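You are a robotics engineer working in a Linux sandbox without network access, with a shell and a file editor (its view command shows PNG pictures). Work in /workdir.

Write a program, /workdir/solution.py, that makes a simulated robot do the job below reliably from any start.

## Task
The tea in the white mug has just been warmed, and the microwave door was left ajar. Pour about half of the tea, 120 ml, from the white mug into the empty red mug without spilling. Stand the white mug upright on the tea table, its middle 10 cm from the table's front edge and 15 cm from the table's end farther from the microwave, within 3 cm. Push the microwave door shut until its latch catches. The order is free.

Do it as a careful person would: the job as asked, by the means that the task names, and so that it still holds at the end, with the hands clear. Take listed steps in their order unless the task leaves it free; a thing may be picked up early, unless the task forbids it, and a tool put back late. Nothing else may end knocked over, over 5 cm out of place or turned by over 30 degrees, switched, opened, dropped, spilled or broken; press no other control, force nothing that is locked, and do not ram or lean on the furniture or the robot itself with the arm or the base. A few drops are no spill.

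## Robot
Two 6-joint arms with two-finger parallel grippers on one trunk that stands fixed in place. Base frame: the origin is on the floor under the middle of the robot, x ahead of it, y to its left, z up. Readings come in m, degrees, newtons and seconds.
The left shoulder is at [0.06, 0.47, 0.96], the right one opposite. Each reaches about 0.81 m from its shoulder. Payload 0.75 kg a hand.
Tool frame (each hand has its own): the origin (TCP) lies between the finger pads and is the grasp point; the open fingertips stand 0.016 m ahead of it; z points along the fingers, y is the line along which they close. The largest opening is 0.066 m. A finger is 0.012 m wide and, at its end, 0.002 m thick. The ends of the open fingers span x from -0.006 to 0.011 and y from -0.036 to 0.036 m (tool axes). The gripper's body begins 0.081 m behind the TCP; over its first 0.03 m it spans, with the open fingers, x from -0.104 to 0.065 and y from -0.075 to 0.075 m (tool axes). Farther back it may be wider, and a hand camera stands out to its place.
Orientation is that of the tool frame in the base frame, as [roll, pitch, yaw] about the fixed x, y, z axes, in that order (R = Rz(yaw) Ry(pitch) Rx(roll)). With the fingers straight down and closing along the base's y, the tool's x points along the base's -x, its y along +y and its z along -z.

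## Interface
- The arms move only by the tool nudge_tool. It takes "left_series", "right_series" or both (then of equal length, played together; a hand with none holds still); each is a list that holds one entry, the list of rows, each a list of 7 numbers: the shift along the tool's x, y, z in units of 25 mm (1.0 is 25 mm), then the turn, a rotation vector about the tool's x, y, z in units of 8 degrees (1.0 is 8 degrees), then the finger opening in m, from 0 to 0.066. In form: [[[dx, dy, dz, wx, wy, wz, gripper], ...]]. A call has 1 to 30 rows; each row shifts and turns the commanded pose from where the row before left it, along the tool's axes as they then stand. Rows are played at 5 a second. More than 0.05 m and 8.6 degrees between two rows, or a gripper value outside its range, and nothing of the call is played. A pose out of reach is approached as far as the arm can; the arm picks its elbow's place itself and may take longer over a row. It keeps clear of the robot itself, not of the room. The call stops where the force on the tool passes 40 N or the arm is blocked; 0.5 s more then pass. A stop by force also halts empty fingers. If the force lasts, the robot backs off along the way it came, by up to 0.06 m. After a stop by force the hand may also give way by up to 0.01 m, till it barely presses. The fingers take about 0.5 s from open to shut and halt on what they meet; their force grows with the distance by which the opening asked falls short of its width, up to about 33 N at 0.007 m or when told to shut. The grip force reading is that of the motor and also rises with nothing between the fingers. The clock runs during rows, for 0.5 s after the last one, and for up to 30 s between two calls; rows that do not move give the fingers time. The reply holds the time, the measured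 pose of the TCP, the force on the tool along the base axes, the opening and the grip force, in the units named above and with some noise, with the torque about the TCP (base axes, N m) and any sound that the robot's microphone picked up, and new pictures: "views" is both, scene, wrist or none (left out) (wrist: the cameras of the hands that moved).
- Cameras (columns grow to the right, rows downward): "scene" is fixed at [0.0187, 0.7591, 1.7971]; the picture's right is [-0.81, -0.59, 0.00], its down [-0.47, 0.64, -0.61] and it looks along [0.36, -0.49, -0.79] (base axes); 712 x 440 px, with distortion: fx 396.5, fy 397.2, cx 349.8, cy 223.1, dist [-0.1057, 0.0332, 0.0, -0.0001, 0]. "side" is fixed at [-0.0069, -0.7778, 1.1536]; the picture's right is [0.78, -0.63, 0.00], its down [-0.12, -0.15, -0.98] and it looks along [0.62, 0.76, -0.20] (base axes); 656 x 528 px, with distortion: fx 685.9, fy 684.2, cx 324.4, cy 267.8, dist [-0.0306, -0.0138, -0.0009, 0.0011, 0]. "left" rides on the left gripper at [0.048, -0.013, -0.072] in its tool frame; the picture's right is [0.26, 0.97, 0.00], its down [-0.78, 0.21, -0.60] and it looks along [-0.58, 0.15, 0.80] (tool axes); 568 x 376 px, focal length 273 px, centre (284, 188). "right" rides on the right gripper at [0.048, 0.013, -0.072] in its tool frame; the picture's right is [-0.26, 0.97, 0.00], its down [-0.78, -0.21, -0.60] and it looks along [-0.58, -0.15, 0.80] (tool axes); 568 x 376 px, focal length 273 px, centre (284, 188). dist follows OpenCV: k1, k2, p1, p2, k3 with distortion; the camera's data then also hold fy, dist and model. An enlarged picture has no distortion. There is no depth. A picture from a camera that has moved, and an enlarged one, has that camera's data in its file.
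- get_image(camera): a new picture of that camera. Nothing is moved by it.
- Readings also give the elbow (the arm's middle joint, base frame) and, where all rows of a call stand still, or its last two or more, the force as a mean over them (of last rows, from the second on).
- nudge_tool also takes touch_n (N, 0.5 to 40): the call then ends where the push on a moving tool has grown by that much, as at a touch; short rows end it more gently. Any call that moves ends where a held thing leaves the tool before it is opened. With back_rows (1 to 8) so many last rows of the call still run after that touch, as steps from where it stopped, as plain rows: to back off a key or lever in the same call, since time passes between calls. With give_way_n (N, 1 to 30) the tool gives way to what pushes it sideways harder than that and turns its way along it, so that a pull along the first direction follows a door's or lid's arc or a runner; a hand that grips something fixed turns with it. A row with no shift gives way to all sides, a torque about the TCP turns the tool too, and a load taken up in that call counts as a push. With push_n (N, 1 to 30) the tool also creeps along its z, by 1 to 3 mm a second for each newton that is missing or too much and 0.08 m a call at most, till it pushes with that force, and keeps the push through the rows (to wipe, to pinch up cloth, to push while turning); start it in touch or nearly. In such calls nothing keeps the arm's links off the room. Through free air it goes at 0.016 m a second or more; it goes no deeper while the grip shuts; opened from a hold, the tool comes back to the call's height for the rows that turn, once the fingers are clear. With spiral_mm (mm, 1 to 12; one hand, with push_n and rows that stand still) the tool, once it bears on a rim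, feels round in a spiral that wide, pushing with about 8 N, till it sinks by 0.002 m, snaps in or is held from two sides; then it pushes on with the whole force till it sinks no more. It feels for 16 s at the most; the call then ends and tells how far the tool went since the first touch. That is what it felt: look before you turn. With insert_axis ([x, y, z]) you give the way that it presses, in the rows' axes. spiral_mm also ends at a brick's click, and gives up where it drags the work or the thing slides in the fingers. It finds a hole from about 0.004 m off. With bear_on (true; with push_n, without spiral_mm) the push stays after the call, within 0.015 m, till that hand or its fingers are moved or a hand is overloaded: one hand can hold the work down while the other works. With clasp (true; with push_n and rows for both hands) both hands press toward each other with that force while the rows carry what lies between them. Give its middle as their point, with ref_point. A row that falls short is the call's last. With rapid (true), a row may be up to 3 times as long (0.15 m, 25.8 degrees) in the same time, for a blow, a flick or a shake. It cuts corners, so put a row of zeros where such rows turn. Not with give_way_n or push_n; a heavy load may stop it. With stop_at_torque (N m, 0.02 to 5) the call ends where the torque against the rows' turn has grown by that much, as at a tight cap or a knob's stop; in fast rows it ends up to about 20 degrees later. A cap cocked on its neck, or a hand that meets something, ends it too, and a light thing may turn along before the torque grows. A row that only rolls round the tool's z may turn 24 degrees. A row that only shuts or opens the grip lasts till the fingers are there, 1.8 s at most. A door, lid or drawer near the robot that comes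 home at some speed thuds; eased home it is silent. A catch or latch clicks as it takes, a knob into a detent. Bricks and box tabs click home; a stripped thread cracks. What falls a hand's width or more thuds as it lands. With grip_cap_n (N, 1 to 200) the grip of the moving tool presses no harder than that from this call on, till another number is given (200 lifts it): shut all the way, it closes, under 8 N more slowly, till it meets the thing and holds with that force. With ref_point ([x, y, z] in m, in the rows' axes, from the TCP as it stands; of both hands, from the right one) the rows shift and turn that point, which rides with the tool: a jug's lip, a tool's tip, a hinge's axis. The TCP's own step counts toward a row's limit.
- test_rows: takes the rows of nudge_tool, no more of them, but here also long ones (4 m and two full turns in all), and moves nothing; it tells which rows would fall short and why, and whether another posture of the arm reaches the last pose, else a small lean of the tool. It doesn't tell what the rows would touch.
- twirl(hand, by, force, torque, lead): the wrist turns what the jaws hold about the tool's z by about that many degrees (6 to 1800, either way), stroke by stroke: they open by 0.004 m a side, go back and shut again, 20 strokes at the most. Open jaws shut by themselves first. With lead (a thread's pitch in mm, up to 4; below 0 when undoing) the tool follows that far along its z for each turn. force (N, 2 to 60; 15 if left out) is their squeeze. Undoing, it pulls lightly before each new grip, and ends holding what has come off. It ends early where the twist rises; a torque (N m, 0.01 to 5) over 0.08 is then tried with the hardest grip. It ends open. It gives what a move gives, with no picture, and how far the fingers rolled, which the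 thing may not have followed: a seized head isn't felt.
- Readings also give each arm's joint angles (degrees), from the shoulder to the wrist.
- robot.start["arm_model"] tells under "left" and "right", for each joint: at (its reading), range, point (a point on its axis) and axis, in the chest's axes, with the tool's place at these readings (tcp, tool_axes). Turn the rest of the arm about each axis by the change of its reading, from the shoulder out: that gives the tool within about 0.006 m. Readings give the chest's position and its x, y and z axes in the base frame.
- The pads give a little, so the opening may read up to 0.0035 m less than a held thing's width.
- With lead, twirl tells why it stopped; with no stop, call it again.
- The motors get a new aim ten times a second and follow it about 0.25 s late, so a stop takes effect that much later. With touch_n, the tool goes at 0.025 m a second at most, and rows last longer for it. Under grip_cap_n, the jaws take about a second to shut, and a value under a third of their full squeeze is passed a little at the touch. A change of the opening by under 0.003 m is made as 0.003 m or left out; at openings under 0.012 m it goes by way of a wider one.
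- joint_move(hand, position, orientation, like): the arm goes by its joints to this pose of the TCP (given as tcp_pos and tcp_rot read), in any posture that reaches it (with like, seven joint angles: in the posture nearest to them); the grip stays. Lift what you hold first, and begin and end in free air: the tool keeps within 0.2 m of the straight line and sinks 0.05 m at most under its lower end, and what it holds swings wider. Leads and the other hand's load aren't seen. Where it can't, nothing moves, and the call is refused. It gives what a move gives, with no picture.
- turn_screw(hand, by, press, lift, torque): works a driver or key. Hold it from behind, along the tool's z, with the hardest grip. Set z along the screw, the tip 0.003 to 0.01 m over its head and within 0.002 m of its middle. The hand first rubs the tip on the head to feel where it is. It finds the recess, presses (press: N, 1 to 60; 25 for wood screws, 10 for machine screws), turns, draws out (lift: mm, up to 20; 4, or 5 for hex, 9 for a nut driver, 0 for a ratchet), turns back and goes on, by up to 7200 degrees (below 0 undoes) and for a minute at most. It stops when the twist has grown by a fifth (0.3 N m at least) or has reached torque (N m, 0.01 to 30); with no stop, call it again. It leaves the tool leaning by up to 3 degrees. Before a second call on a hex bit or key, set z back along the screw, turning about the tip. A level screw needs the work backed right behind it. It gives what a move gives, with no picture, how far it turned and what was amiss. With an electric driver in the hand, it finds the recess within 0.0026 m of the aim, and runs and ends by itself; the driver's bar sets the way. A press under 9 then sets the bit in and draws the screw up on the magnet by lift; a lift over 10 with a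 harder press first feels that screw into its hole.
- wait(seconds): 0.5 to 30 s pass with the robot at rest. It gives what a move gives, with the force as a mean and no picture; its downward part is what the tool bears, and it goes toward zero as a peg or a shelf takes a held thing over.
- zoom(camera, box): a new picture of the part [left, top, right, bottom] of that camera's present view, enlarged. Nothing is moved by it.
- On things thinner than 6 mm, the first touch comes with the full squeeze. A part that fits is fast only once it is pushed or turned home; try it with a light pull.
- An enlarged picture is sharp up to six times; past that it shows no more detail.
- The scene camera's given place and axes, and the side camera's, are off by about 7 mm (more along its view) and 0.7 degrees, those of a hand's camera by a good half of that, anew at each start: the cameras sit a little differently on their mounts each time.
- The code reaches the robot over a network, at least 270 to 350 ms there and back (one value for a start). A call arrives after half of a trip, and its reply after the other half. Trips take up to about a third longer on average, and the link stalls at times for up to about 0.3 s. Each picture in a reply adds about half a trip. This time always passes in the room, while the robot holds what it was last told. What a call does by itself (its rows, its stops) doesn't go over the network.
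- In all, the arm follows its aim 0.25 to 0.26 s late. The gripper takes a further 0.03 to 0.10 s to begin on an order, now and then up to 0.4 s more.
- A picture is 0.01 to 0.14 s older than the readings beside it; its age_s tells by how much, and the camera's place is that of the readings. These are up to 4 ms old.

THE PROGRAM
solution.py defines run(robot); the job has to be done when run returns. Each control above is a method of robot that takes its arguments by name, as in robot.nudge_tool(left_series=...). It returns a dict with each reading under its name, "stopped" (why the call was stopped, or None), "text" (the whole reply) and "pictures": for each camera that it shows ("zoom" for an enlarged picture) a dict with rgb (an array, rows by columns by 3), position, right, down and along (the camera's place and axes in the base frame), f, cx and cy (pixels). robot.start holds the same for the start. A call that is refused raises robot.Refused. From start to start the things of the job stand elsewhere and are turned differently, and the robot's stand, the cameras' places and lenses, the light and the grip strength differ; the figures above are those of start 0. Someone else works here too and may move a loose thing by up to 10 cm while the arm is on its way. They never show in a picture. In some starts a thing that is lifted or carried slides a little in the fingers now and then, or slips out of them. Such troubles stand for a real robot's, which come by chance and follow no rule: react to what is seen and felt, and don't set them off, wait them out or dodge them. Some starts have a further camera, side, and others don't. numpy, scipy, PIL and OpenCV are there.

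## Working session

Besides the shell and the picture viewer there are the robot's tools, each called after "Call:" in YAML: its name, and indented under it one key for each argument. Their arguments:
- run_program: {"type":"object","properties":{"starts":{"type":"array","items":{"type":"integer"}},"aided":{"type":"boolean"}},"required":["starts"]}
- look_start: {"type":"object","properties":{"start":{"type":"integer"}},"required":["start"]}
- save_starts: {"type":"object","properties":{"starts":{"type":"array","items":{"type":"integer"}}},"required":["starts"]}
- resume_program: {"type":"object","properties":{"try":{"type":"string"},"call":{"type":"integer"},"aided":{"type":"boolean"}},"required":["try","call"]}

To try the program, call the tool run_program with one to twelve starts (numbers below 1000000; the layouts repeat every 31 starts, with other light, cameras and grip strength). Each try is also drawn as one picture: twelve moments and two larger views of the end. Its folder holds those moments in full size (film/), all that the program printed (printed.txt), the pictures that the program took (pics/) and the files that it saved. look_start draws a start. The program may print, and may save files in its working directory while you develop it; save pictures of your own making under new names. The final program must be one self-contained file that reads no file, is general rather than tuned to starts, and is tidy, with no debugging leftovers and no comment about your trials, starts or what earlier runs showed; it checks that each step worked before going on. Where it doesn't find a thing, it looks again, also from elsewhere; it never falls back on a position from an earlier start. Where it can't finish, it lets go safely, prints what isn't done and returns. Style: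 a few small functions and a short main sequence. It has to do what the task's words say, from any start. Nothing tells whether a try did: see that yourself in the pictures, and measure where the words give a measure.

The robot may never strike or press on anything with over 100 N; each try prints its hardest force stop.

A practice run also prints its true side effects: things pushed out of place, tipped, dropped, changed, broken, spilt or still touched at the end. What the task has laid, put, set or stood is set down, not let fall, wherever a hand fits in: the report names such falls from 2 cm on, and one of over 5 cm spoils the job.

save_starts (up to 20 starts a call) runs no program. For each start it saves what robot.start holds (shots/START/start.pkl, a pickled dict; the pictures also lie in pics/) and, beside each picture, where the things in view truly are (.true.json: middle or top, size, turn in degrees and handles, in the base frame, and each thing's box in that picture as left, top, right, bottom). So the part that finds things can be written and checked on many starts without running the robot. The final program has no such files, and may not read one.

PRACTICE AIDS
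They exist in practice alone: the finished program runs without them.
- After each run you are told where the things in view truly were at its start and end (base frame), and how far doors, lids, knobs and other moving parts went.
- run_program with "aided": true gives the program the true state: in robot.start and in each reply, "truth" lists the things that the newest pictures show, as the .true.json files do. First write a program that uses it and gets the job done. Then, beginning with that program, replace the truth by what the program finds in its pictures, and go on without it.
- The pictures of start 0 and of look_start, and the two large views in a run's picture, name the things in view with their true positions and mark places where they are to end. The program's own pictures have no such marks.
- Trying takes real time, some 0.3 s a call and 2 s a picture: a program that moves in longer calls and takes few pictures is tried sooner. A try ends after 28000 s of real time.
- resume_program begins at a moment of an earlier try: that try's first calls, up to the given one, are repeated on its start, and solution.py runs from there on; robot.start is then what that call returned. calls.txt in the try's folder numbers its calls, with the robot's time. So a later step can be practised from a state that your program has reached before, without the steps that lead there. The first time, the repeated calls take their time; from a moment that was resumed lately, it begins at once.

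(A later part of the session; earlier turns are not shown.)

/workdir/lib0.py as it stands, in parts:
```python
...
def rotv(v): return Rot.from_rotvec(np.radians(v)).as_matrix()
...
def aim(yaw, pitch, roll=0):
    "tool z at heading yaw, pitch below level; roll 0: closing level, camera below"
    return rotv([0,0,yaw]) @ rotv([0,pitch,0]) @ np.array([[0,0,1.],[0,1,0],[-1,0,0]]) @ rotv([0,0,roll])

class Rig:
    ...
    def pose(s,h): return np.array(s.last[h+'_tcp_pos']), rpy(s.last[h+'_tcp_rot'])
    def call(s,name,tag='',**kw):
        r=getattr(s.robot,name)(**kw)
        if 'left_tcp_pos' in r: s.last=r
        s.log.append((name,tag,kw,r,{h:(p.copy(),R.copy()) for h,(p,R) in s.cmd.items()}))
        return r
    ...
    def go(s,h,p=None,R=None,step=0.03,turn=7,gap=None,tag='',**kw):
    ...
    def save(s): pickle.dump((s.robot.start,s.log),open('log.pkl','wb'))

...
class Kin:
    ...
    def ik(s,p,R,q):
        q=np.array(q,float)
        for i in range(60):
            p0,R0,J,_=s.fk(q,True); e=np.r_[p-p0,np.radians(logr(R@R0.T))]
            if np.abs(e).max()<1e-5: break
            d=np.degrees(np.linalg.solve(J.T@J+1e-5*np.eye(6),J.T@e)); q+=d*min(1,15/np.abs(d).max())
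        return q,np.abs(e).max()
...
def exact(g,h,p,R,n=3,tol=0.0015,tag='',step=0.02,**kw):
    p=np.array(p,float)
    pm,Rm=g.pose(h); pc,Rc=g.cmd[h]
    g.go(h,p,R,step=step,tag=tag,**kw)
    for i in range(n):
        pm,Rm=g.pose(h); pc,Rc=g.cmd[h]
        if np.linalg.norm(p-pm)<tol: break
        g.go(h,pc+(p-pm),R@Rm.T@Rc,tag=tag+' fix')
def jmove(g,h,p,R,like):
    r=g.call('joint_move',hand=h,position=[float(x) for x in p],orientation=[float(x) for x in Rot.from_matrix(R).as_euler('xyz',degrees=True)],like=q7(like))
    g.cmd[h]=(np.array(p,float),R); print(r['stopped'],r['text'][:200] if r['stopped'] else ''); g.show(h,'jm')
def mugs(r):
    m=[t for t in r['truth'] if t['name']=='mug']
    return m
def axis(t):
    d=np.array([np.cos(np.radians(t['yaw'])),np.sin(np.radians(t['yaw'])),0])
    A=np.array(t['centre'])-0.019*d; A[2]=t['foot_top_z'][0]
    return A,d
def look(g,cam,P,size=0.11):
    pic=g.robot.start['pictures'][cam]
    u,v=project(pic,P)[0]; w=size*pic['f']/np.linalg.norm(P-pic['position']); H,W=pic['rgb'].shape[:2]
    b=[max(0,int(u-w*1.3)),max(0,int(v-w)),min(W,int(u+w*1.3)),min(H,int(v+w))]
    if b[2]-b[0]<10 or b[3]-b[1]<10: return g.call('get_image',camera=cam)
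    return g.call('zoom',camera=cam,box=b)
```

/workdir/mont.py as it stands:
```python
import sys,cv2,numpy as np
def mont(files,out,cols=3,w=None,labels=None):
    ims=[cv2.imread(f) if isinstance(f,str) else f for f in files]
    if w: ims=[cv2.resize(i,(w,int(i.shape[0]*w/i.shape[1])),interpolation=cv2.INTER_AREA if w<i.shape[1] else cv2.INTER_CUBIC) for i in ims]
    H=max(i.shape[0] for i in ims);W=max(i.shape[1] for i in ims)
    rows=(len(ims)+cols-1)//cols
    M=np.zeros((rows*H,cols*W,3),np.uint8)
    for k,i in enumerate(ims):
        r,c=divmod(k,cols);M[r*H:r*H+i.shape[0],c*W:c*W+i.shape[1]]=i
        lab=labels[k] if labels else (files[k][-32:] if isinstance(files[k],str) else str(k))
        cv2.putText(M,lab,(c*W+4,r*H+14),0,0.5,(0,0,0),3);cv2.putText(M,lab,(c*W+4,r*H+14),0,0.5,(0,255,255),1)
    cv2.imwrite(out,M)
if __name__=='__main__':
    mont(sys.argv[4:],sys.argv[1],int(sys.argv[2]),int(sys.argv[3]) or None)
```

```bash
cd /workdir; cat > pr.sh <<'E'
#!/bin/bash
# compact view of printed.txt
sed -E "s/'size': \[[^]]*\], //g; s/'handles': \[\[[^]]*\]\]//g; s/, \{'name': 'mug'.*//; s/'name': 'mug', //; s/ q \[.*//; s/ T \[[^]]*\]//" $1/printed.txt
E
chmod +x pr.sh; ./pr.sh runs/004_start7 | grep -v -E "^(pre|back|open)"; python3 mont.py v/a.png 4 480 $(ls runs/004_start7/pics/*zoom*.png)
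```

```text
 t=2.3 right cmd [ 0.25 -0.35  1.1 ] err [ 3.1  3.9 -0.7] mm [0.2 0.  0.3] deg F [9.2, 7.0, 6.8] gap 0.0661 0.1
None 
jm t=6.2 left cmd [0.393 0.212 0.96 ] err [ 0.9 -0.9  0. ] mm [-0.2 -0.  -0.4] deg F [2.4, -0.5, 5.2] gap 0.0661 0.0
===== 15 0.06 0.055
at t=11.3 left cmd [0.493 0.212 0.835] err [-3.6  2.8 -3.9] mm [0.4 0.5 0.1] deg F [-9.2, 7.7, 7.4] gap 0.04 0.1
at fix t=12.3 left cmd [0.4966 0.2092 0.8389] err [-3.3  2.3 -5.5] mm [0.8 0.7 0.1] deg F [-8.3, 7.5, 6.4] gap 0.04 0.0
at fix t=13.3 left cmd [0.4963 0.2097 0.8405] err [-2.5  1.7 -6.9] mm [0.7 0.9 0.1] deg F [-5.0, 4.1, 4.3] gap 0.04 0.0
at fix t=14.3 left cmd [0.4955 0.2103 0.8419] err [-2.   1.2 -8.6] mm [0.5 1.1 0.1] deg F [1.3, -2.7, 1.9] gap 0.04 0.0
shut t=16.1 left cmd [0.4955 0.2103 0.8419] err [-2.1  1.1 -8.5] mm [ 0.8  1.  -0. ] deg F [1.9, -1.9, 1.4] gap 0.0098 25.2
[{'centre': [0.534, 0.214, 0.827], 'yaw': 175.0, 'tilt': 0, 'foot_top_z': [0.78, 0.875], }
lift t=19.8 left cmd [0.4955 0.2103 0.8919] err [ -2.7   2.5 -25.6] mm [2.  2.1 0.2] deg F [9.3, -9.5, -16.4] gap 0.0095 24.8
[{'centre': [0.526, 0.217, 0.842], 'yaw': 176.0, 'tilt': 22, 'foot_top_z': [0.776, 0.909], }
[{'centre': [0.525, 0.218, 0.843], 'yaw': 176.0, 'tilt': 22, 'foot_top_z': [0.776, 0.909], }
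down t=27.9 left cmd [0.4955 0.2103 0.8419] err [-4.3  2.5 -5.6] mm [ 0.9  1.1 -0. ] deg F [-8.5, 7.2, 8.9] gap 0.0095 25.1
[{'centre': [0.529, 0.216, 0.827], 'yaw': 176.0, 'tilt': 0, 'foot_top_z': [0.78, 0.875], }
===== 15 0.058 0.076
at t=36.4 left cmd [0.4901 0.2187 0.856 ] err [-3.395   2.9795 -3.8   ] mm [0.4 0.5 0.2] deg F [-9.6, 7.1, 7.5] gap 0.0403 0.1
at fix t=37.5 left cmd [0.4935 0.2157 0.8598] err [-3.39   3.159 -7.   ] mm [0.6 1.2 0. ] deg F [-7.1, 6.7, 7.0] gap 0.0403 0.1
at fix t=38.5 left cmd [0.4935 0.2156 0.863 ] err [-2.885   3.2385 -9.5   ] mm [0.8 1.6 0. ] deg F [-4.7, 5.7, 5.2] gap 0.0403 0.0
at fix t=39.6 left cmd [0.493  0.2155 0.8655] err [-1.68   3.318 -8.9  ] mm [0.9 1.2 0.1] deg F [-0.9, 2.1, 3.1] gap 0.0403 0.2
shut t=41.3 left cmd [0.493  0.2155 0.8655] err [-2.28   1.718 -8.4  ] mm [ 0.7  1.  -0.1] deg F [-1.0, 3.1, 3.0] gap 0.0188 25.1
[{'centre': [0.53, 0.22, 0.828], 'yaw': 171.0, 'tilt': 0, 'foot_top_z': [0.78, 0.875], }
lift t=45.0 left cmd [0.493  0.2155 0.9155] err [ -2.58    2.018 -28.   ] mm [2.  2.4 0.2] deg F [8.6, -8.8, -18.2] gap 0.0143 25.0
[{'centre': [0.518, 0.224, 0.845], 'yaw': 178.0, 'tilt': 26, 'foot_top_z': [0.776, 0.913], }
[{'centre': [0.518, 0.225, 0.845], 'yaw': 178.0, 'tilt': 27, 'foot_top_z': [0.776, 0.914], }
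down t=53.0 left cmd [0.493  0.2155 0.8655] err [ 2.92  -3.582 24.5  ] mm [-1.  -3.  -0.4] deg F [-10.3, 8.2, 26.6] gap 0.014 24.5
[{'centre': [0.502, 0.222, 0.827], 'yaw': -173.0, 'tilt': 0, 'foot_top_z': [0.78, 0.875], }
===== 30 0.057 0.027
at t=61.1 left cmd [0.4643 0.2174 0.807 ] err [-4.0832  4.231  -3.5   ] mm [0.5 0.4 0.3] deg F [-8.9, 7.2, 7.1] gap 0.0403 0.1
at fix t=62.1 left cmd [0.4684 0.2131 0.8105] err [-4.4665  4.7621 -5.4   ] mm [0.7 0.7 0.2] deg F [-8.9, 7.5, 5.0] gap 0.04 0.0
at fix t=63.1 left cmd [0.4687 0.2126 0.8124] err [-4.2497  4.6931 -6.6   ] mm [0.8 0.9 0.2] deg F [-7.5, 8.1, 4.2] gap 0.04 0.2
shut t=64.9 left cmd [0.4687 0.2126 0.8124] err [-4.4497  2.1931 -6.1   ] mm [ 0.7  0.9 -0. ] deg F [-8.1, 9.1, 5.5] gap 0.0165 25.0
[{'centre': [0.501, 0.226, 0.828], 'yaw': -178.0, 'tilt': 0, 'foot_top_z': [0.78, 0.875], }
lift t=68.6 left cmd [0.4687 0.2126 0.8624] err [ -2.8497   4.1931 -21.1   ] mm [1.8 1.7 0.1] deg F [8.5, -10.8, -14.7] gap 0.0157 25.3
[{'centre': [0.513, 0.231, 0.846], 'yaw': -175.0, 'tilt': 29, 'foot_top_z': [0.776, 0.916], }
[{'centre': [0.513, 0.231, 0.846], 'yaw': -175.0, 'tilt': 29, 'foot_top_z': [0.776, 0.916], }
down t=76.6 left cmd [0.4687 0.2126 0.8124] err [-4.3497  3.9931 -5.2   ] mm [ 0.5  1.1 -0.2] deg F [-9.0, 9.0, 9.0] gap 0.0151 24.1
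[{'centre': [0.503, 0.23, 0.827], 'yaw': -173.0, 'tilt': 0, 'foot_top_z': [0.78, 0.875], }
===== 45 0.055 0.028
at t=86.0 left cmd [0.4673 0.2256 0.808 ] err [-4.6683  3.6873 -3.1   ] mm [ 0.5  0.6 -0.3] deg F [-9.3, 5.9, 7.6] gap 0.04 0.4
at fix t=87.1 left cmd [0.4719 0.2219 0.8111] err [-3.5367  3.5746 -4.7   ] mm [ 0.4  0.9 -0.2] deg F [-9.7, 8.6, 5.6] gap 0.04 0.0
at fix t=88.1 left cmd [0.4708 0.222  0.8127] err [-1.705   2.9619 -5.7   ] mm [0.1 0.9 0. ] deg F [-1.9, 3.8, 2.8] gap 0.04 0.2
at fix t=89.1 left cmd [0.469  0.2227 0.8137] err [-0.5734  2.4492 -6.    ] mm [0.2 0.6 0.3] deg F [1.5, -0.1, 2.1] gap 0.04 0.1
shut t=90.9 left cmd [0.469  0.2227 0.8137] err [-1.2734  1.3492 -6.    ] mm [ 0.4  0.6 -0.1] deg F [3.3, -3.5, -0.1] gap 0.0168 24.9
[{'centre': [0.503, 0.236, 0.827], 'yaw': -177.0, 'tilt': 0, 'foot_top_z': [0.78, 0.875], }
lift t=94.6 left cmd [0.469  0.2227 0.8637] err [ -6.4734   5.2492 -24.8   ] mm [ 1.8  2.5 -0.1] deg F [3.6, -2.4, -13.2] gap 0.0162 24.7
[{'centre': [0.507, 0.242, 0.844], 'yaw': -175.0, 'tilt': 25, 'foot_top_z': [0.776, 0.912], }
[{'centre': [0.508, 0.242, 0.845], 'yaw': -174.0, 'tilt': 27, 'foot_top_z': [0.776, 0.914], }
down t=102.7 left cmd [0.469  0.2227 0.8137] err [-0.5734  1.3492 -2.1   ] mm [0.1 0.4 0.2] deg F [1.1, -2.6, 3.3] gap 0.0154 25.3
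[{'centre': [0.505, 0.238, 0.827], 'yaw': -172.0, 'tilt': 0, 'foot_top_z': [0.78, 0.875], }
```

View /workdir/v/a.png

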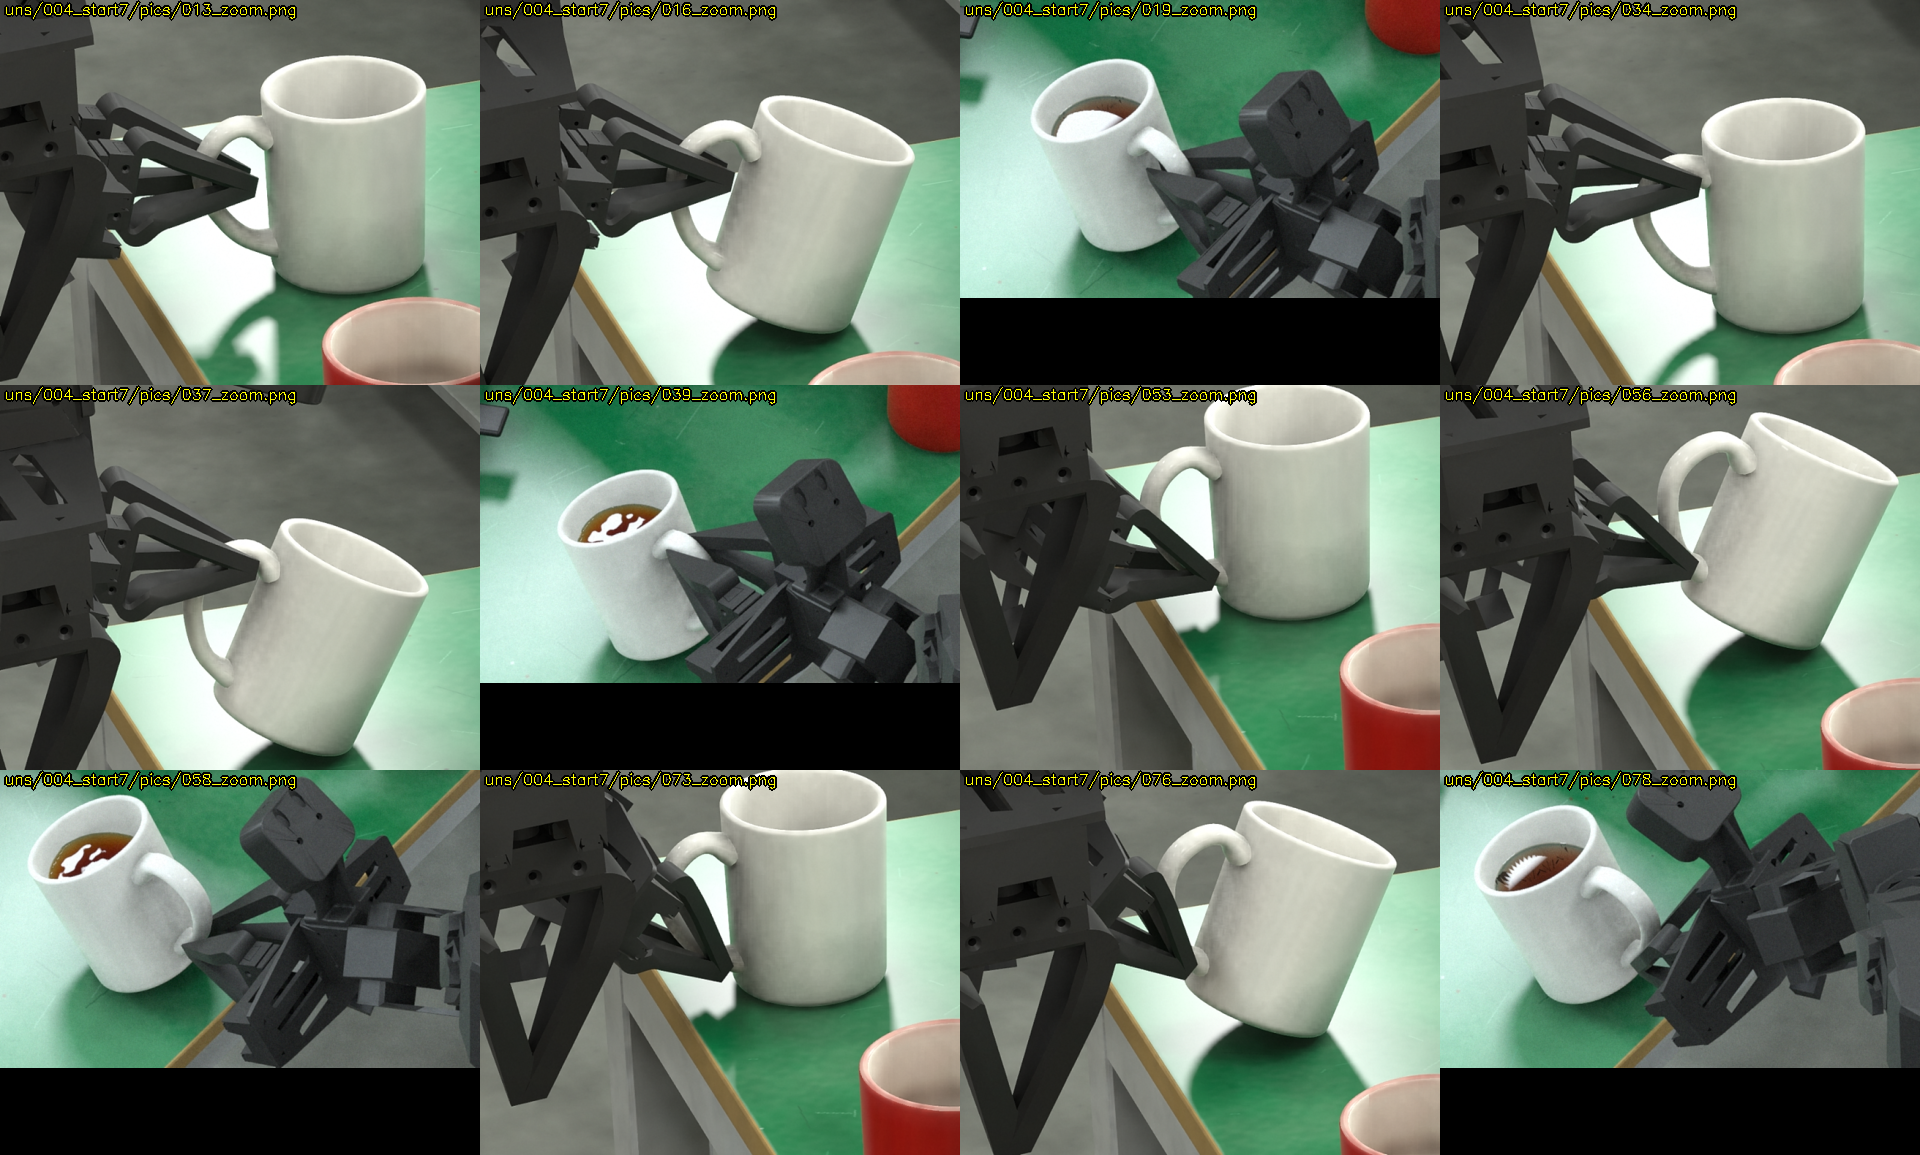

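```bash
cd /workdir; cat > e3.py <<'E'
def brief(r):
    m=mugs(r); print('   MUG',m[0]['centre'],m[0]['yaw'],m[0]['tilt'],m[0]['foot_top_z']); return m[0]
def run(robot):
    g=Rig(robot)
    try:
        w=mugs(robot.start)[0]; A,d=axis(w)
        g.go('right',[0.25,-0.35,1.1],aim(0,90))
        K=Kin(robot.start,'left')
        p=A+d*0.16+[0,0,0.18]
        q,e=K.ik(p,aim(0,25),[40,20,120,60,-60,-20])
        jmove(g,'left',p,aim(0,25),q)
        for ph,r,z in((25,0.039,0.040),(35,0.040,0.037),(48,0.041,0.033),(65,0.042,0.030)):
            print('=====',ph,r,z)
            yaw=np.degrees(np.arctan2(-d[1],-d[0]))
            R=aim(yaw,ph); P=A+d*r+[0,0,z]-R[:,2]*0.016
            exact(g,'left',P-R[:,2]*0.05,R,tag='pre',gap=0.03,n=1)
            exact(g,'left',P,R,tag='at',step=0.01,n=2)
            g.go('left',gap=0.0,tag='shut',views='wrist')
            brief(look(g,'side',P,0.09))
            pc=g.cmd['left'][0]
            for h in (0.04,0.06,0.08):
                g.go('left',pc+[0,0,h],step=0.005,tag='lift')
                m=brief(look(g,'side',P+[0,0,h-0.025],0.09))
                if m['tilt']>22: break
            else:
                Rc=g.cmd['left'][1]
                g.go('left',R=rotv(-d*28)@Rc,turn=3,tag='roll')
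                g.call('wait',seconds=3)
                brief(look(g,'side',P+[0,0,0.05],0.09))
                g.go('left',R=Rc,turn=3,tag='unroll')
                brief(g.call('get_image',camera='side'))
            g.go('left',pc,step=0.005,tag='down')
            g.go('left',gap=0.04,tag='open')
            g.go('left',pc-R[:,2]*0.05,step=0.01,tag='back')
            m=brief(g.call('get_image',camera='scene'))
            A,d=axis(m)
            if m['tilt']>5: break
    finally:
        g.save()
E
cat lib0.py e3.py > solution.py
```

```text
(no output)
```

Call:
run_program:
  starts: [7]
  aided: true

```text
start 7: the program ran to its end; ended at 96 s after 63 calls; force stops 0; side effects: spilled 7 ml or g; something was spilt; picture: runs/005_start7/film.png
truly, at the start (base frame, m): mug middle [0.534, 0.212, 0.827], turned 180.0 degrees; mug middle [0.513, -0.05, 0.827], turned -23.0 degrees; tea table top [0.56, -0.05, 0.78], turned 90.0 degrees; microwave door middle [0.602, -0.129, 0.916], turned to 20.0 degrees (shut 0.0, open 100.0); teaspoon middle [0.51, -0.2, 0.787], turned -90.0 degrees
truly, at the end (base frame, m): mug middle [0.542, 0.222, 0.827], turned -170.0 degrees; mug middle [0.513, -0.05, 0.827], turned -23.0 degrees; tea table top [0.56, -0.05, 0.78], turned 90.0 degrees; microwave door middle [0.602, -0.129, 0.916], turned to 20.0 degrees (shut 0.0, open 100.0); kettle switch middle [0.713, 0.193, 0.818], turned to 0.0 degrees (shut 0.0, open 14.0); kettle middle [0.81, 0.217, 0.894], turned -90.0 degrees; kettle base middle [0.81, 0.248, 0.791], turned -90.0 degrees; kettle lid middle [0.811, 0.245, 0.995], turned to -0.0 degrees (shut 0.0, open 82.0); microwave power dial middle [0.63, -0.353, 0.967], turned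 to 180.0 degrees (shut 0.0, open 180.0); teaspoon middle [0.51, -0.2, 0.787], turned -90.0 degrees; microwave timer dial middle [0.63, -0.353, 0.874], turned to 0.0 degrees (shut 0.0, open 300.0)
truly, parts that move: microwave door turns from 0 (shut) to 100 (open) degrees: 20 at the start, 20 to 20 on the way, 20 at the end; microwave power dial turns from 0 (shut) to 180 (open) degrees: 180 at the start, 180 to 180 on the way, 180 at the end; microwave timer dial turns from 0 (shut) to 300 (open) degrees: 0 at the start, 0 to 0 on the way, 0 at the end; kettle switch turns from 0 (shut) to 14 (open) degrees: 0 at the start, 0 to 0 on the way, 0 at the end; kettle lid turns from 0 (shut) to 82 (open) degrees: -0 at the start, -0 to -0 on the way, -0 at the end
7] -172.0 0 [0.78, 0.875]
===== 65 0.042 0.03
pre t=76.1 left cmd [0.4886 0.2099 0.8698] err [-3.4025  2.3829 -6.3163] mm [ 0.1  0.6 -0. ] deg F [-13.1, 9.6, -0.5] T [-0.25, -0.26, -0.18] gap 0.0294 0.2 q [38.1, 25.5, 0.0, 96.7, 154.2, -43.5, -117.3]
pre fix t=77.2 left cmd [0.492  0.2075 0.8761] err [-4.105   3.8658 -9.1326] mm [0.4 1.1 0.1] deg F [-11.8, 10.0, 0.0] T [-0.32, -0.2, -0.13] gap 0.0294 0.1 q [38.1, 25.6, 0.0, 95.7, 154.2, -44.4, -117.6]
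at t=79.2 left cmd [0.5095 0.2129 0.8245] err [-5.7277  3.1421 -6.7009] mm [ 0.5  1.1 -0. ] deg F [-12.2, 8.8, 5.5] T [0.24, 0.3, 0.24] gap 0.0297 0.0 q [36.3, 32.6, 0.0, 94.5, 152.5, -39.0, -116.4]
at fix t=80.2 left cmd [0.5153 0.2097 0.8312] err [-5.6555  3.6841 -9.3018] mm [ 0.7  1.1 -0. ] deg F [-11.9, 9.2, 2.1] T [-0.01, 0.11, 0.09] gap 0.0294 0.1 q [36.3, 32.7, 0.0, 93.5, 151.8, -39.0, -116.0]
at fix t=81.2 left cmd [0.5152 0.2092 0.8338] err [ -4.0832   3.4262 -10.2028] mm [0.8 0.9 0. ] deg F [-11.4, 9.2, -0.5] T [-0.32, -0.23, -0.2] gap 0.0294 0.0 q [36.3, 32.8, 0.0, 93.1, 151.8, -39.1, -116.0]
shut t=82.5 left cmd [0.5152 0.2092 0.8338] err [ -4.6832   2.0262 -10.2028] mm [ 0.6  1.3 -0.1] deg F [-10.5, 8.0, 0.1] T [-0.37, -0.34, -0.22] gap 0.0143 25.1 q [36.3, 32.8, 0.0, 92.9, 152.6, -39.2, -116.6]
   MUG [0.539, 0.22, 0.828] -175.0 0 [0.78, 0.875]
lift t=85.8 left cmd [0.5152 0.2092 0.8738] err [ -9.2832   6.4262 -35.3028] mm [2.2 3.2 0.4] deg F [-0.1, 1.6, -13.2] T [-0.29, -0.27, -0.19] gap 0.014 25.3 q [36.3, 31.3, 0.0, 91.7, 154.9, -44.2, -119.6]
   MUG [0.536, 0.228, 0.836] -170.0 11 [0.777, 0.894]
lift t=88.1 left cmd [0.5152 0.2092 0.8938] err [ -7.5832   5.4262 -34.9028] mm [2.2 3.2 0.2] deg F [0.1, 0.7, -13.6] T [-0.26, -0.25, -0.15] gap 0.014 25.4 q [36.3, 29.5, 0.0, 90.3, 156.2, -47.0, -121.6]
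   MUG [0.54, 0.227, 0.845] -169.0 26 [0.775, 0.914]
down t=92.1 left cmd [0.5152 0.2092 0.8338] err [-1.3832  1.1262 -2.1028] mm [0.3 0.5 0.2] deg F [0.0, -0.4, 4.6] T [0.25, 0.22, 0.21] gap 0.014 24.6 q [36.3, 32.2, 0.0, 92.4, 152.4, -39.7, -116.4]
open t=93.3 left cmd [0.5152 0.2092 0.8338] err [-1.8832  0.6262 -3.4028] mm [0.3 0.6 0.3] deg F [-4.3, 1.7, 3.9] T [0.16, 0.02, 0.07] gap 0.0398 0.1 q [36.3, 32.3, 0.0, 92.4, 152.5, -39.7, -116.4]
back t=95.3 left cmd [0.4943 0.2062 0.8791] err [ -1.158    3.467  -22.5182] mm [1.3 2.  0.4] deg F [14.5, -10.2, -6.6] T [-0.26, -0.34, -0.22] gap 0.0398 0.1 q [37.9, 27.7, 0.0, 94.3, 154.2, -44.2, -117.4]
   MUG [0.542, 0.222, 0.827] -170.0 0 [0.78, 0.875]
```

```bash
cd /workdir; R=$(ls -d runs/* | tail -1); ./pr.sh $R | grep -v -E "^(pre|back|open|at t)" | sed -E 's/cmd \[[^]]*\]//'; python3 mont.py v/a.png 5 380 $(ls $R/pics/*zoom*.png)
```

```text
 t=2.3 right  err [ 2.8  3.8 -0.5] mm [0.3 0.  0.3] deg F [9.1, 6.9, 6.8] gap 0.0661 0.1
None 
jm t=6.2 left  err [ 1.  -0.6  0.1] mm [-0.3  0.2 -0.1] deg F [2.5, -0.7, 4.7] gap 0.0661 0.0
===== 25 0.039 0.04
at fix t=12.5 left  err [-4.3982  3.5    -7.7238] mm [0.9 0.8 0.1] deg F [-8.2, 6.3, 5.3] gap 0.03 0.2
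at fix t=13.6 left  err [-3.9972  3.4    -9.4857] mm [1.2 0.9 0. ] deg F [-7.2, 5.8, 3.1] gap 0.03 0.1
shut t=14.9 left  err [-3.7972  3.2    -9.4857] mm [1.1 0.9 0.1] deg F [-5.6, 3.3, 0.3] gap 0.0098 25.1
   MUG [0.535, 0.215, 0.827] 175.0 0 [0.78, 0.875]
lift t=18.2 left  err [ -3.3972   3.2    -25.7857] mm [1.9 2.2 0.2] deg F [7.9, -8.3, -15.5] gap 0.0098 25.2
   MUG [0.536, 0.216, 0.839] 176.0 15 [0.778, 0.9]
lift t=20.3 left  err [ -3.1972   3.3    -26.6857] mm [2.  2.3 0.1] deg F [8.2, -7.6, -14.9] gap 0.0098 25.3
   MUG [0.533, 0.216, 0.846] 176.0 30 [0.776, 0.916]
down t=24.1 left  err [-3.1972  1.1    -1.0857] mm [ 0.2  0.5 -0.1] deg F [-8.3, 7.5, 10.2] gap 0.0095 25.1
   MUG [0.535, 0.209, 0.827] -179.0 0 [0.78, 0.875]
===== 35 0.04 0.037
at fix t=34.0 left  err [-5.0975  3.3905 -6.7544] mm [ 0.6  0.9 -0. ] deg F [-9.4, 7.1, 5.5] gap 0.0305 0.0
at fix t=35.0 left  err [-3.8963  3.6857 -8.5317] mm [ 0.6  1.2 -0.2] deg F [-5.8, 6.1, 4.7] gap 0.0305 0.0
shut t=36.2 left  err [-4.1963  2.6857 -8.2317] mm [ 0.6  1.1 -0.3] deg F [-6.0, 6.5, 2.6] gap 0.0098 25.1
   MUG [0.535, 0.212, 0.827] 176.0 0 [0.78, 0.875]
lift t=39.5 left  err [ -6.2963   5.8857 -28.4317] mm [ 2.2  2.7 -0.1] deg F [2.1, -3.2, -13.1] gap 0.0098 24.4
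   MUG [0.533, 0.216, 0.837] 177.0 12 [0.778, 0.896]
lift t=41.9 left  err [ -6.3963   6.7857 -30.1317] mm [2.5 2.9 0. ] deg F [0.2, 0.6, -12.6] gap 0.0098 24.8
   MUG [0.531, 0.217, 0.844] 177.0 26 [0.776, 0.913]
down t=45.8 left  err [-0.3963 -0.8143  4.0683] mm [-0.3 -0.1 -0.4] deg F [-2.4, 0.7, 9.3] gap 0.0095 24.8
   MUG [0.538, 0.207, 0.827] -179.0 0 [0.78, 0.875]
===== 48 0.041 0.033
at fix t=56.0 left  err [-4.9978  3.5416 -6.4806] mm [0.5 0.9 0.2] deg F [-11.2, 9.2, 3.4] gap 0.0297 0.0
shut t=57.3 left  err [-4.4978  1.6416 -5.1806] mm [0.3 0.6 0.1] deg F [-8.3, 6.2, 5.9] gap 0.0101 25.0
   MUG [0.538, 0.211, 0.827] 178.0 0 [0.78, 0.875]
lift t=60.6 left  err [ -8.3978   6.7416 -31.9806] mm [ 2.1  2.8 -0.1] deg F [1.3, 1.6, -13.7] gap 0.0101 25.1
   MUG [0.534, 0.216, 0.834] 178.0 8 [0.778, 0.89]
lift t=62.7 left  err [ -7.7978   6.9416 -32.1806] mm [2.2 2.9 0.1] deg F [0.8, 1.2, -14.0] gap 0.0101 24.5
   MUG [0.533, 0.216, 0.842] 178.0 22 [0.777, 0.908]
lift t=65.0 left  err [ -6.1978   6.1416 -31.1806] mm [2.1 2.8 0. ] deg F [1.0, -0.1, -13.0] gap 0.0104 24.5
   MUG [0.528, 0.216, 0.849] 179.0 41 [0.775, 0.922]
down t=69.6 left  err [-1.0978 -0.4584 -2.4806] mm [0.2 0.2 0.1] deg F [2.4, -3.4, 5.0] gap 0.0095 24.7
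   MUG [0.539, 0.217, 0.827] -172.0 0 [0.78, 0.875]
===== 65 0.042 0.03
at fix t=80.2 left  err [-5.6555  3.6841 -9.3018] mm [ 0.7  1.1 -0. ] deg F [-11.9, 9.2, 2.1] gap 0.0294 0.1
at fix t=81.2 left  err [ -4.0832   3.4262 -10.2028] mm [0.8 0.9 0. ] deg F [-11.4, 9.2, -0.5] gap 0.0294 0.0
shut t=82.5 left  err [ -4.6832   2.0262 -10.2028] mm [ 0.6  1.3 -0.1] deg F [-10.5, 8.0, 0.1] gap 0.0143 25.1
   MUG [0.539, 0.22, 0.828] -175.0 0 [0.78, 0.875]
lift t=85.8 left  err [ -9.2832   6.4262 -35.3028] mm [2.2 3.2 0.4] deg F [-0.1, 1.6, -13.2] gap 0.014 25.3
   MUG [0.536, 0.228, 0.836] -170.0 11 [0.777, 0.894]
lift t=88.1 left  err [ -7.5832   5.4262 -34.9028] mm [2.2 3.2 0.2] deg F [0.1, 0.7, -13.6] gap 0.014 25.4
   MUG [0.54, 0.227, 0.845] -169.0 26 [0.775, 0.914]
down t=92.1 left  err [-1.3832  1.1262 -2.1028] mm [0.3 0.5 0.2] deg F [0.0, -0.4, 4.6] gap 0.014 24.6
   MUG [0.542, 0.222, 0.827] -170.0 0 [0.78, 0.875]
```

View /workdir/v/a.png

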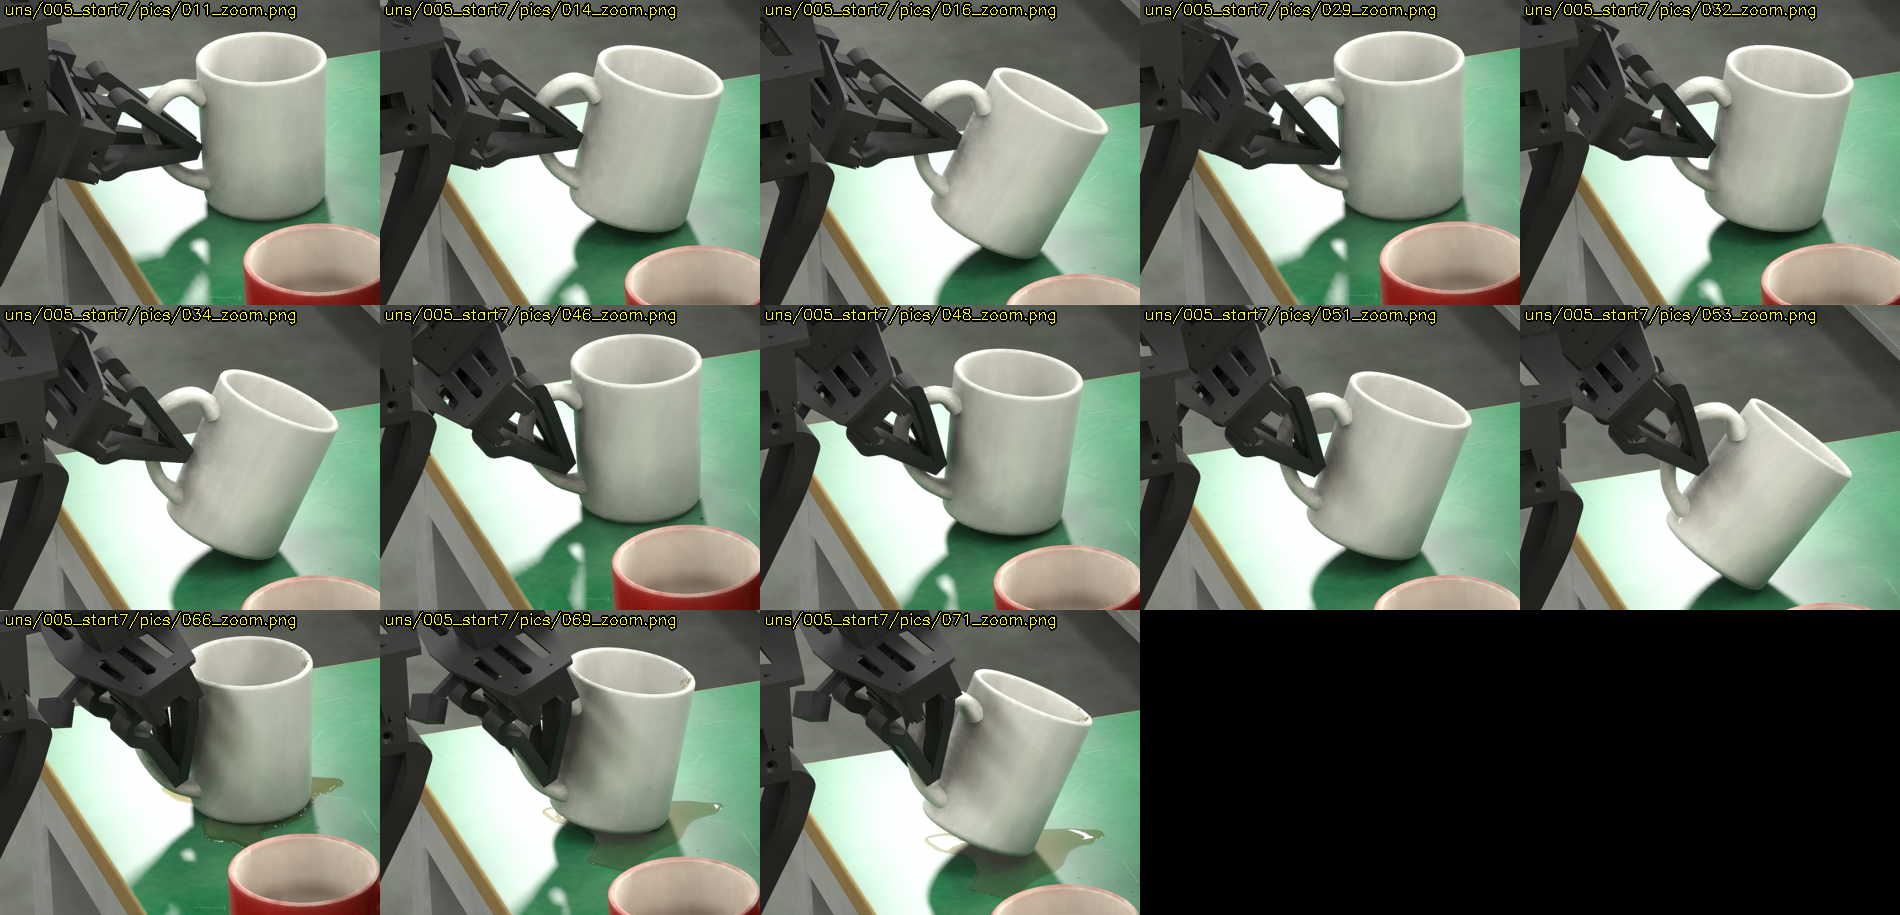

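```bash
cd /workdir; cat > e4.py <<'E'
def brief(r):
    m=mugs(r); print('   MUG',m[0]['centre'],m[0]['yaw'],m[0]['tilt'],m[0]['foot_top_z']); return m[0]
def run(robot):
    g=Rig(robot)
    try:
        w=mugs(robot.start)[0]; A,d=axis(w)
        g.go('right',[0.36,-0.55,1.15],aim(0,90))
        K=Kin(robot.start,'left')
        p=A+d*0.08+[0,0.1,0.18]
        q,e=K.ik(p,aim(-90,25),[10,20,100,-90,80,90]); print(q,e)
        jmove(g,'left',p,aim(-90,25),q)
        for ph,r,z,ro,deep in TESTS:
            print('=====',ph,r,z,ro,deep)
            yaw=np.degrees(np.arctan2(-d[1],-d[0])); side=np.cross([0,0,1],-d)
            R=rotv(-side*ro)@aim(yaw-90,ph); P=A+d*r+[0,0,z]+R[:,2]*deep
            exact(g,'left',P-R[:,2]*0.05,R,tag='pre',gap=0.026,n=2)
            g.call('get_image',camera='left')
            off=g.cmd['left'][0]-g.pose('left')[0]
            g.go('left',P+off,step=0.005,tag='at')
            e=P-g.pose('left')[0]; g.go('left',g.cmd['left'][0]+e,tag='at',views='wrist')
            g.go('left',gap=0.0,tag='shut')
            brief(look(g,'side',P,0.09))
            pc=g.cmd['left'][0]
            for h in (0.05,0.08):
                g.go('left',pc+[0,0,h],step=0.005,tag='lift')
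                m=brief(look(g,'side',P+[0,0,h-0.025],0.09))
                if m['tilt']>20: break
            else:
                Rc=g.cmd['left'][1]
                g.go('left',R=rotv(side*(25-m['tilt']))@Rc,turn=3,tag='roll',views='wrist')
                g.call('wait',seconds=3)
                brief(look(g,'side',P+[0,0,0.05],0.09))
                g.go('left',R=rotv(-side*m['tilt'])@Rc,turn=3,tag='unroll')
                brief(g.call('get_image',camera='side'))
            g.go('left',pc,step=0.005,tag='down')
            g.go('left',gap=0.026,tag='open')
            g.go('left',pc-R[:,2]*0.05,step=0.01,tag='back')
            m=brief(g.call('get_image',camera='side'))
            A,d=axis(m)
            if m['tilt']>5: break
    finally:
        g.save()
TESTS=((25,0.072,0.053,0,0.0),(25,0.071,0.05,0,0.01),(25,0.069,0.042,20,0.005),(25,0.065,0.034,35,0.003))
E
cat lib0.py e4.py > solution.py
```

```text
(no output)
```

Call:
run_program:
  starts: [7]
  aided: true

```text
start 7: the program ran to its end; ended at 133 s after 79 calls; force stops 0; side effects: none; picture: runs/006_start7/film.png
truly, at the start (base frame, m): mug middle [0.534, 0.212, 0.827], turned 180.0 degrees; mug middle [0.513, -0.05, 0.827], turned -23.0 degrees; tea table top [0.56, -0.05, 0.78], turned 90.0 degrees; microwave door middle [0.602, -0.129, 0.916], turned to 20.0 degrees (shut 0.0, open 100.0); teaspoon middle [0.51, -0.2, 0.787], turned -90.0 degrees
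truly, at the end (base frame, m): mug middle [0.535, 0.214, 0.827], turned -142.0 degrees; mug middle [0.513, -0.05, 0.827], turned -23.0 degrees; tea table top [0.56, -0.05, 0.78], turned 90.0 degrees; microwave door middle [0.602, -0.129, 0.916], turned to 20.0 degrees (shut 0.0, open 100.0); kettle switch middle [0.713, 0.193, 0.818], turned to 0.0 degrees (shut 0.0, open 14.0); kettle base middle [0.81, 0.248, 0.791], turned -90.0 degrees; kettle middle [0.81, 0.217, 0.894], turned -90.0 degrees; microwave power dial middle [0.63, -0.353, 0.967], turned to 180.0 degrees (shut 0.0, open 180.0); kettle lid middle [0.811, 0.245, 0.995], turned to -0.0 degrees (shut 0.0, open 82.0); microwave timer dial middle [0.63, -0.353, 0.874], turned to 0.0 degrees (shut 0.0, open 300.0); teaspoon middle [0.51, -0.2, 0.787], turned -90.0 degrees; sponge middle [0.611, -0.424, 0.796]
truly, parts that move: microwave door turns from 0 (shut) to 100 (open) degrees: 20 at the start, 20 to 20 on the way, 20 at the end; microwave power dial turns from 0 (shut) to 180 (open) degrees: 180 at the start, 180 to 180 on the way, 180 at the end; microwave timer dial turns from 0 (shut) to 300 (open) degrees: 0 at the start, 0 to 0 on the way, 0 at the end; kettle switch turns from 0 (shut) to 14 (open) degrees: 0 at the start, 0 to 0 on the way, 0 at the end; kettle lid turns from 0 (shut) to 82 (open) degrees: -0 at the start, -0 to -0 on the way, -0 at the end; microwave turntable turns from 0 (shut) to 90 (open) degrees: 0 at the start, 0 to 0 on the way, 0 at the end
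-1.2 -1.7] deg F [7.4, -4.3, -13.0] T [-0.26, -0.28, 0.07] gap 0.026 0.0 q [27.2, 31.5, 0.0, 132.7, -16.2, -53.6, -32.6]
at t=105.5 left cmd [0.5006 0.1805 0.831 ] err [-5.5858  3.7093 -3.674 ] mm [ 0.7 -2.3 -1.9] deg F [-11.2, 6.2, 7.3] T [-0.18, -0.36, -0.2] gap 0.0263 0.6 q [28.9, 34.8, 0.0, 122.5, -15.6, -47.9, -31.4]
at t=106.6 left cmd [0.5016 0.1807 0.8166] err [-5.2734  3.4797 -4.1355] mm [ 0.7 -1.8 -1.9] deg F [-9.1, 5.4, 9.2] T [0.33, 0.32, -0.08] gap 0.026 0.1 q [28.8, 37.4, 0.0, 121.5, -15.5, -49.1, -31.5]
shut t=108.0 left cmd [0.5016 0.1807 0.8166] err [-4.3734  3.0797 -4.4355] mm [ 0.9 -2.1 -1.8] deg F [-11.4, 6.3, 8.2] T [0.06, -0.22, -0.03] gap 0.0098 25.0 q [28.9, 37.5, 0.0, 121.4, -14.9, -49.1, -32.3]
   MUG [0.535, 0.211, 0.828] -142.0 0 [0.78, 0.876]
lift t=111.5 left cmd [0.5016 0.1807 0.8666] err [ -7.7734   6.7797 -30.1355] mm [ 1.5  0.8 -1. ] deg F [10.9, -6.6, -20.4] T [-0.46, -0.07, 0.03] gap 0.0095 25.1 q [28.9, 31.4, 0.0, 123.1, -16.3, -42.2, -28.8]
   MUG [0.533, 0.215, 0.846] -143.0 8 [0.791, 0.901]
lift t=114.0 left cmd [0.5016 0.1807 0.8966] err [ -7.8734   5.6797 -30.3355] mm [ 1.6  0.8 -0.9] deg F [11.7, -6.9, -18.7] T [-0.48, -0.05, 0.0] gap 0.0095 24.6 q [29.1, 26.1, 0.0, 123.6, -17.6, -37.6, -26.8]
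   MUG [0.533, 0.214, 0.876] -143.0 8 [0.821, 0.932]
roll t=116.6 left cmd [0.5016 0.1807 0.8966] err [-14.2734   6.3797 -35.2355] mm [ 1.8  1.7 -1.4] deg F [-2.1, 0.8, -18.4] T [-0.51, 0.04, -0.07] gap 0.0095 24.8 q [25.8, 25.3, 0.0, 121.9, -38.0, -33.7, 4.6]
   MUG [0.527, 0.212, 0.859] -143.0 26 [0.789, 0.928]
unroll t=123.7 left cmd [0.5016 0.1807 0.8966] err [ -5.8734   4.9797 -13.9355] mm [ 0.5 -0.2 -0.9] deg F [7.7, -3.1, -1.7] T [0.19, 0.65, -0.07] gap 0.0095 25.0 q [30.4, 25.0, 0.0, 124.6, -10.9, -40.8, -38.5]
   MUG [0.534, 0.214, 0.899] -143.0 1 [0.85, 0.947]
down t=128.3 left cmd [0.5016 0.1807 0.8166] err [-6.1734  4.3797 -6.0355] mm [ 0.6 -1.3 -1.4] deg F [-9.8, 5.3, 10.0] T [0.35, 0.54, 0.03] gap 0.0095 25.1 q [30.3, 38.7, 0.0, 122.3, -9.3, -52.9, -41.9]
open t=130.3 left cmd [0.5016 0.1807 0.8166] err [-6.0734  4.3797 -6.1355] mm [ 0.6 -1.4 -1.3] deg F [0.8, -0.4, -2.6] T [-0.23, -0.27, -0.08] gap 0.0266 0.0 q [30.3, 38.7, 0.0, 122.3, -9.3, -53.0, -41.9]
back t=132.2 left cmd [0.4662 0.2115 0.8339] err [ -4.8852   5.189  -19.4449] mm [ 1.3 -0.7 -1.2] deg F [9.5, -5.0, -12.9] T [0.22, 0.39, 0.13] gap 0.0266 0.3 q [28.5, 34.8, 0.0, 132.2, -10.6, -58.0, -42.7]
   MUG [0.535, 0.214, 0.827] -142.0 0 [0.78, 0.875]
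```

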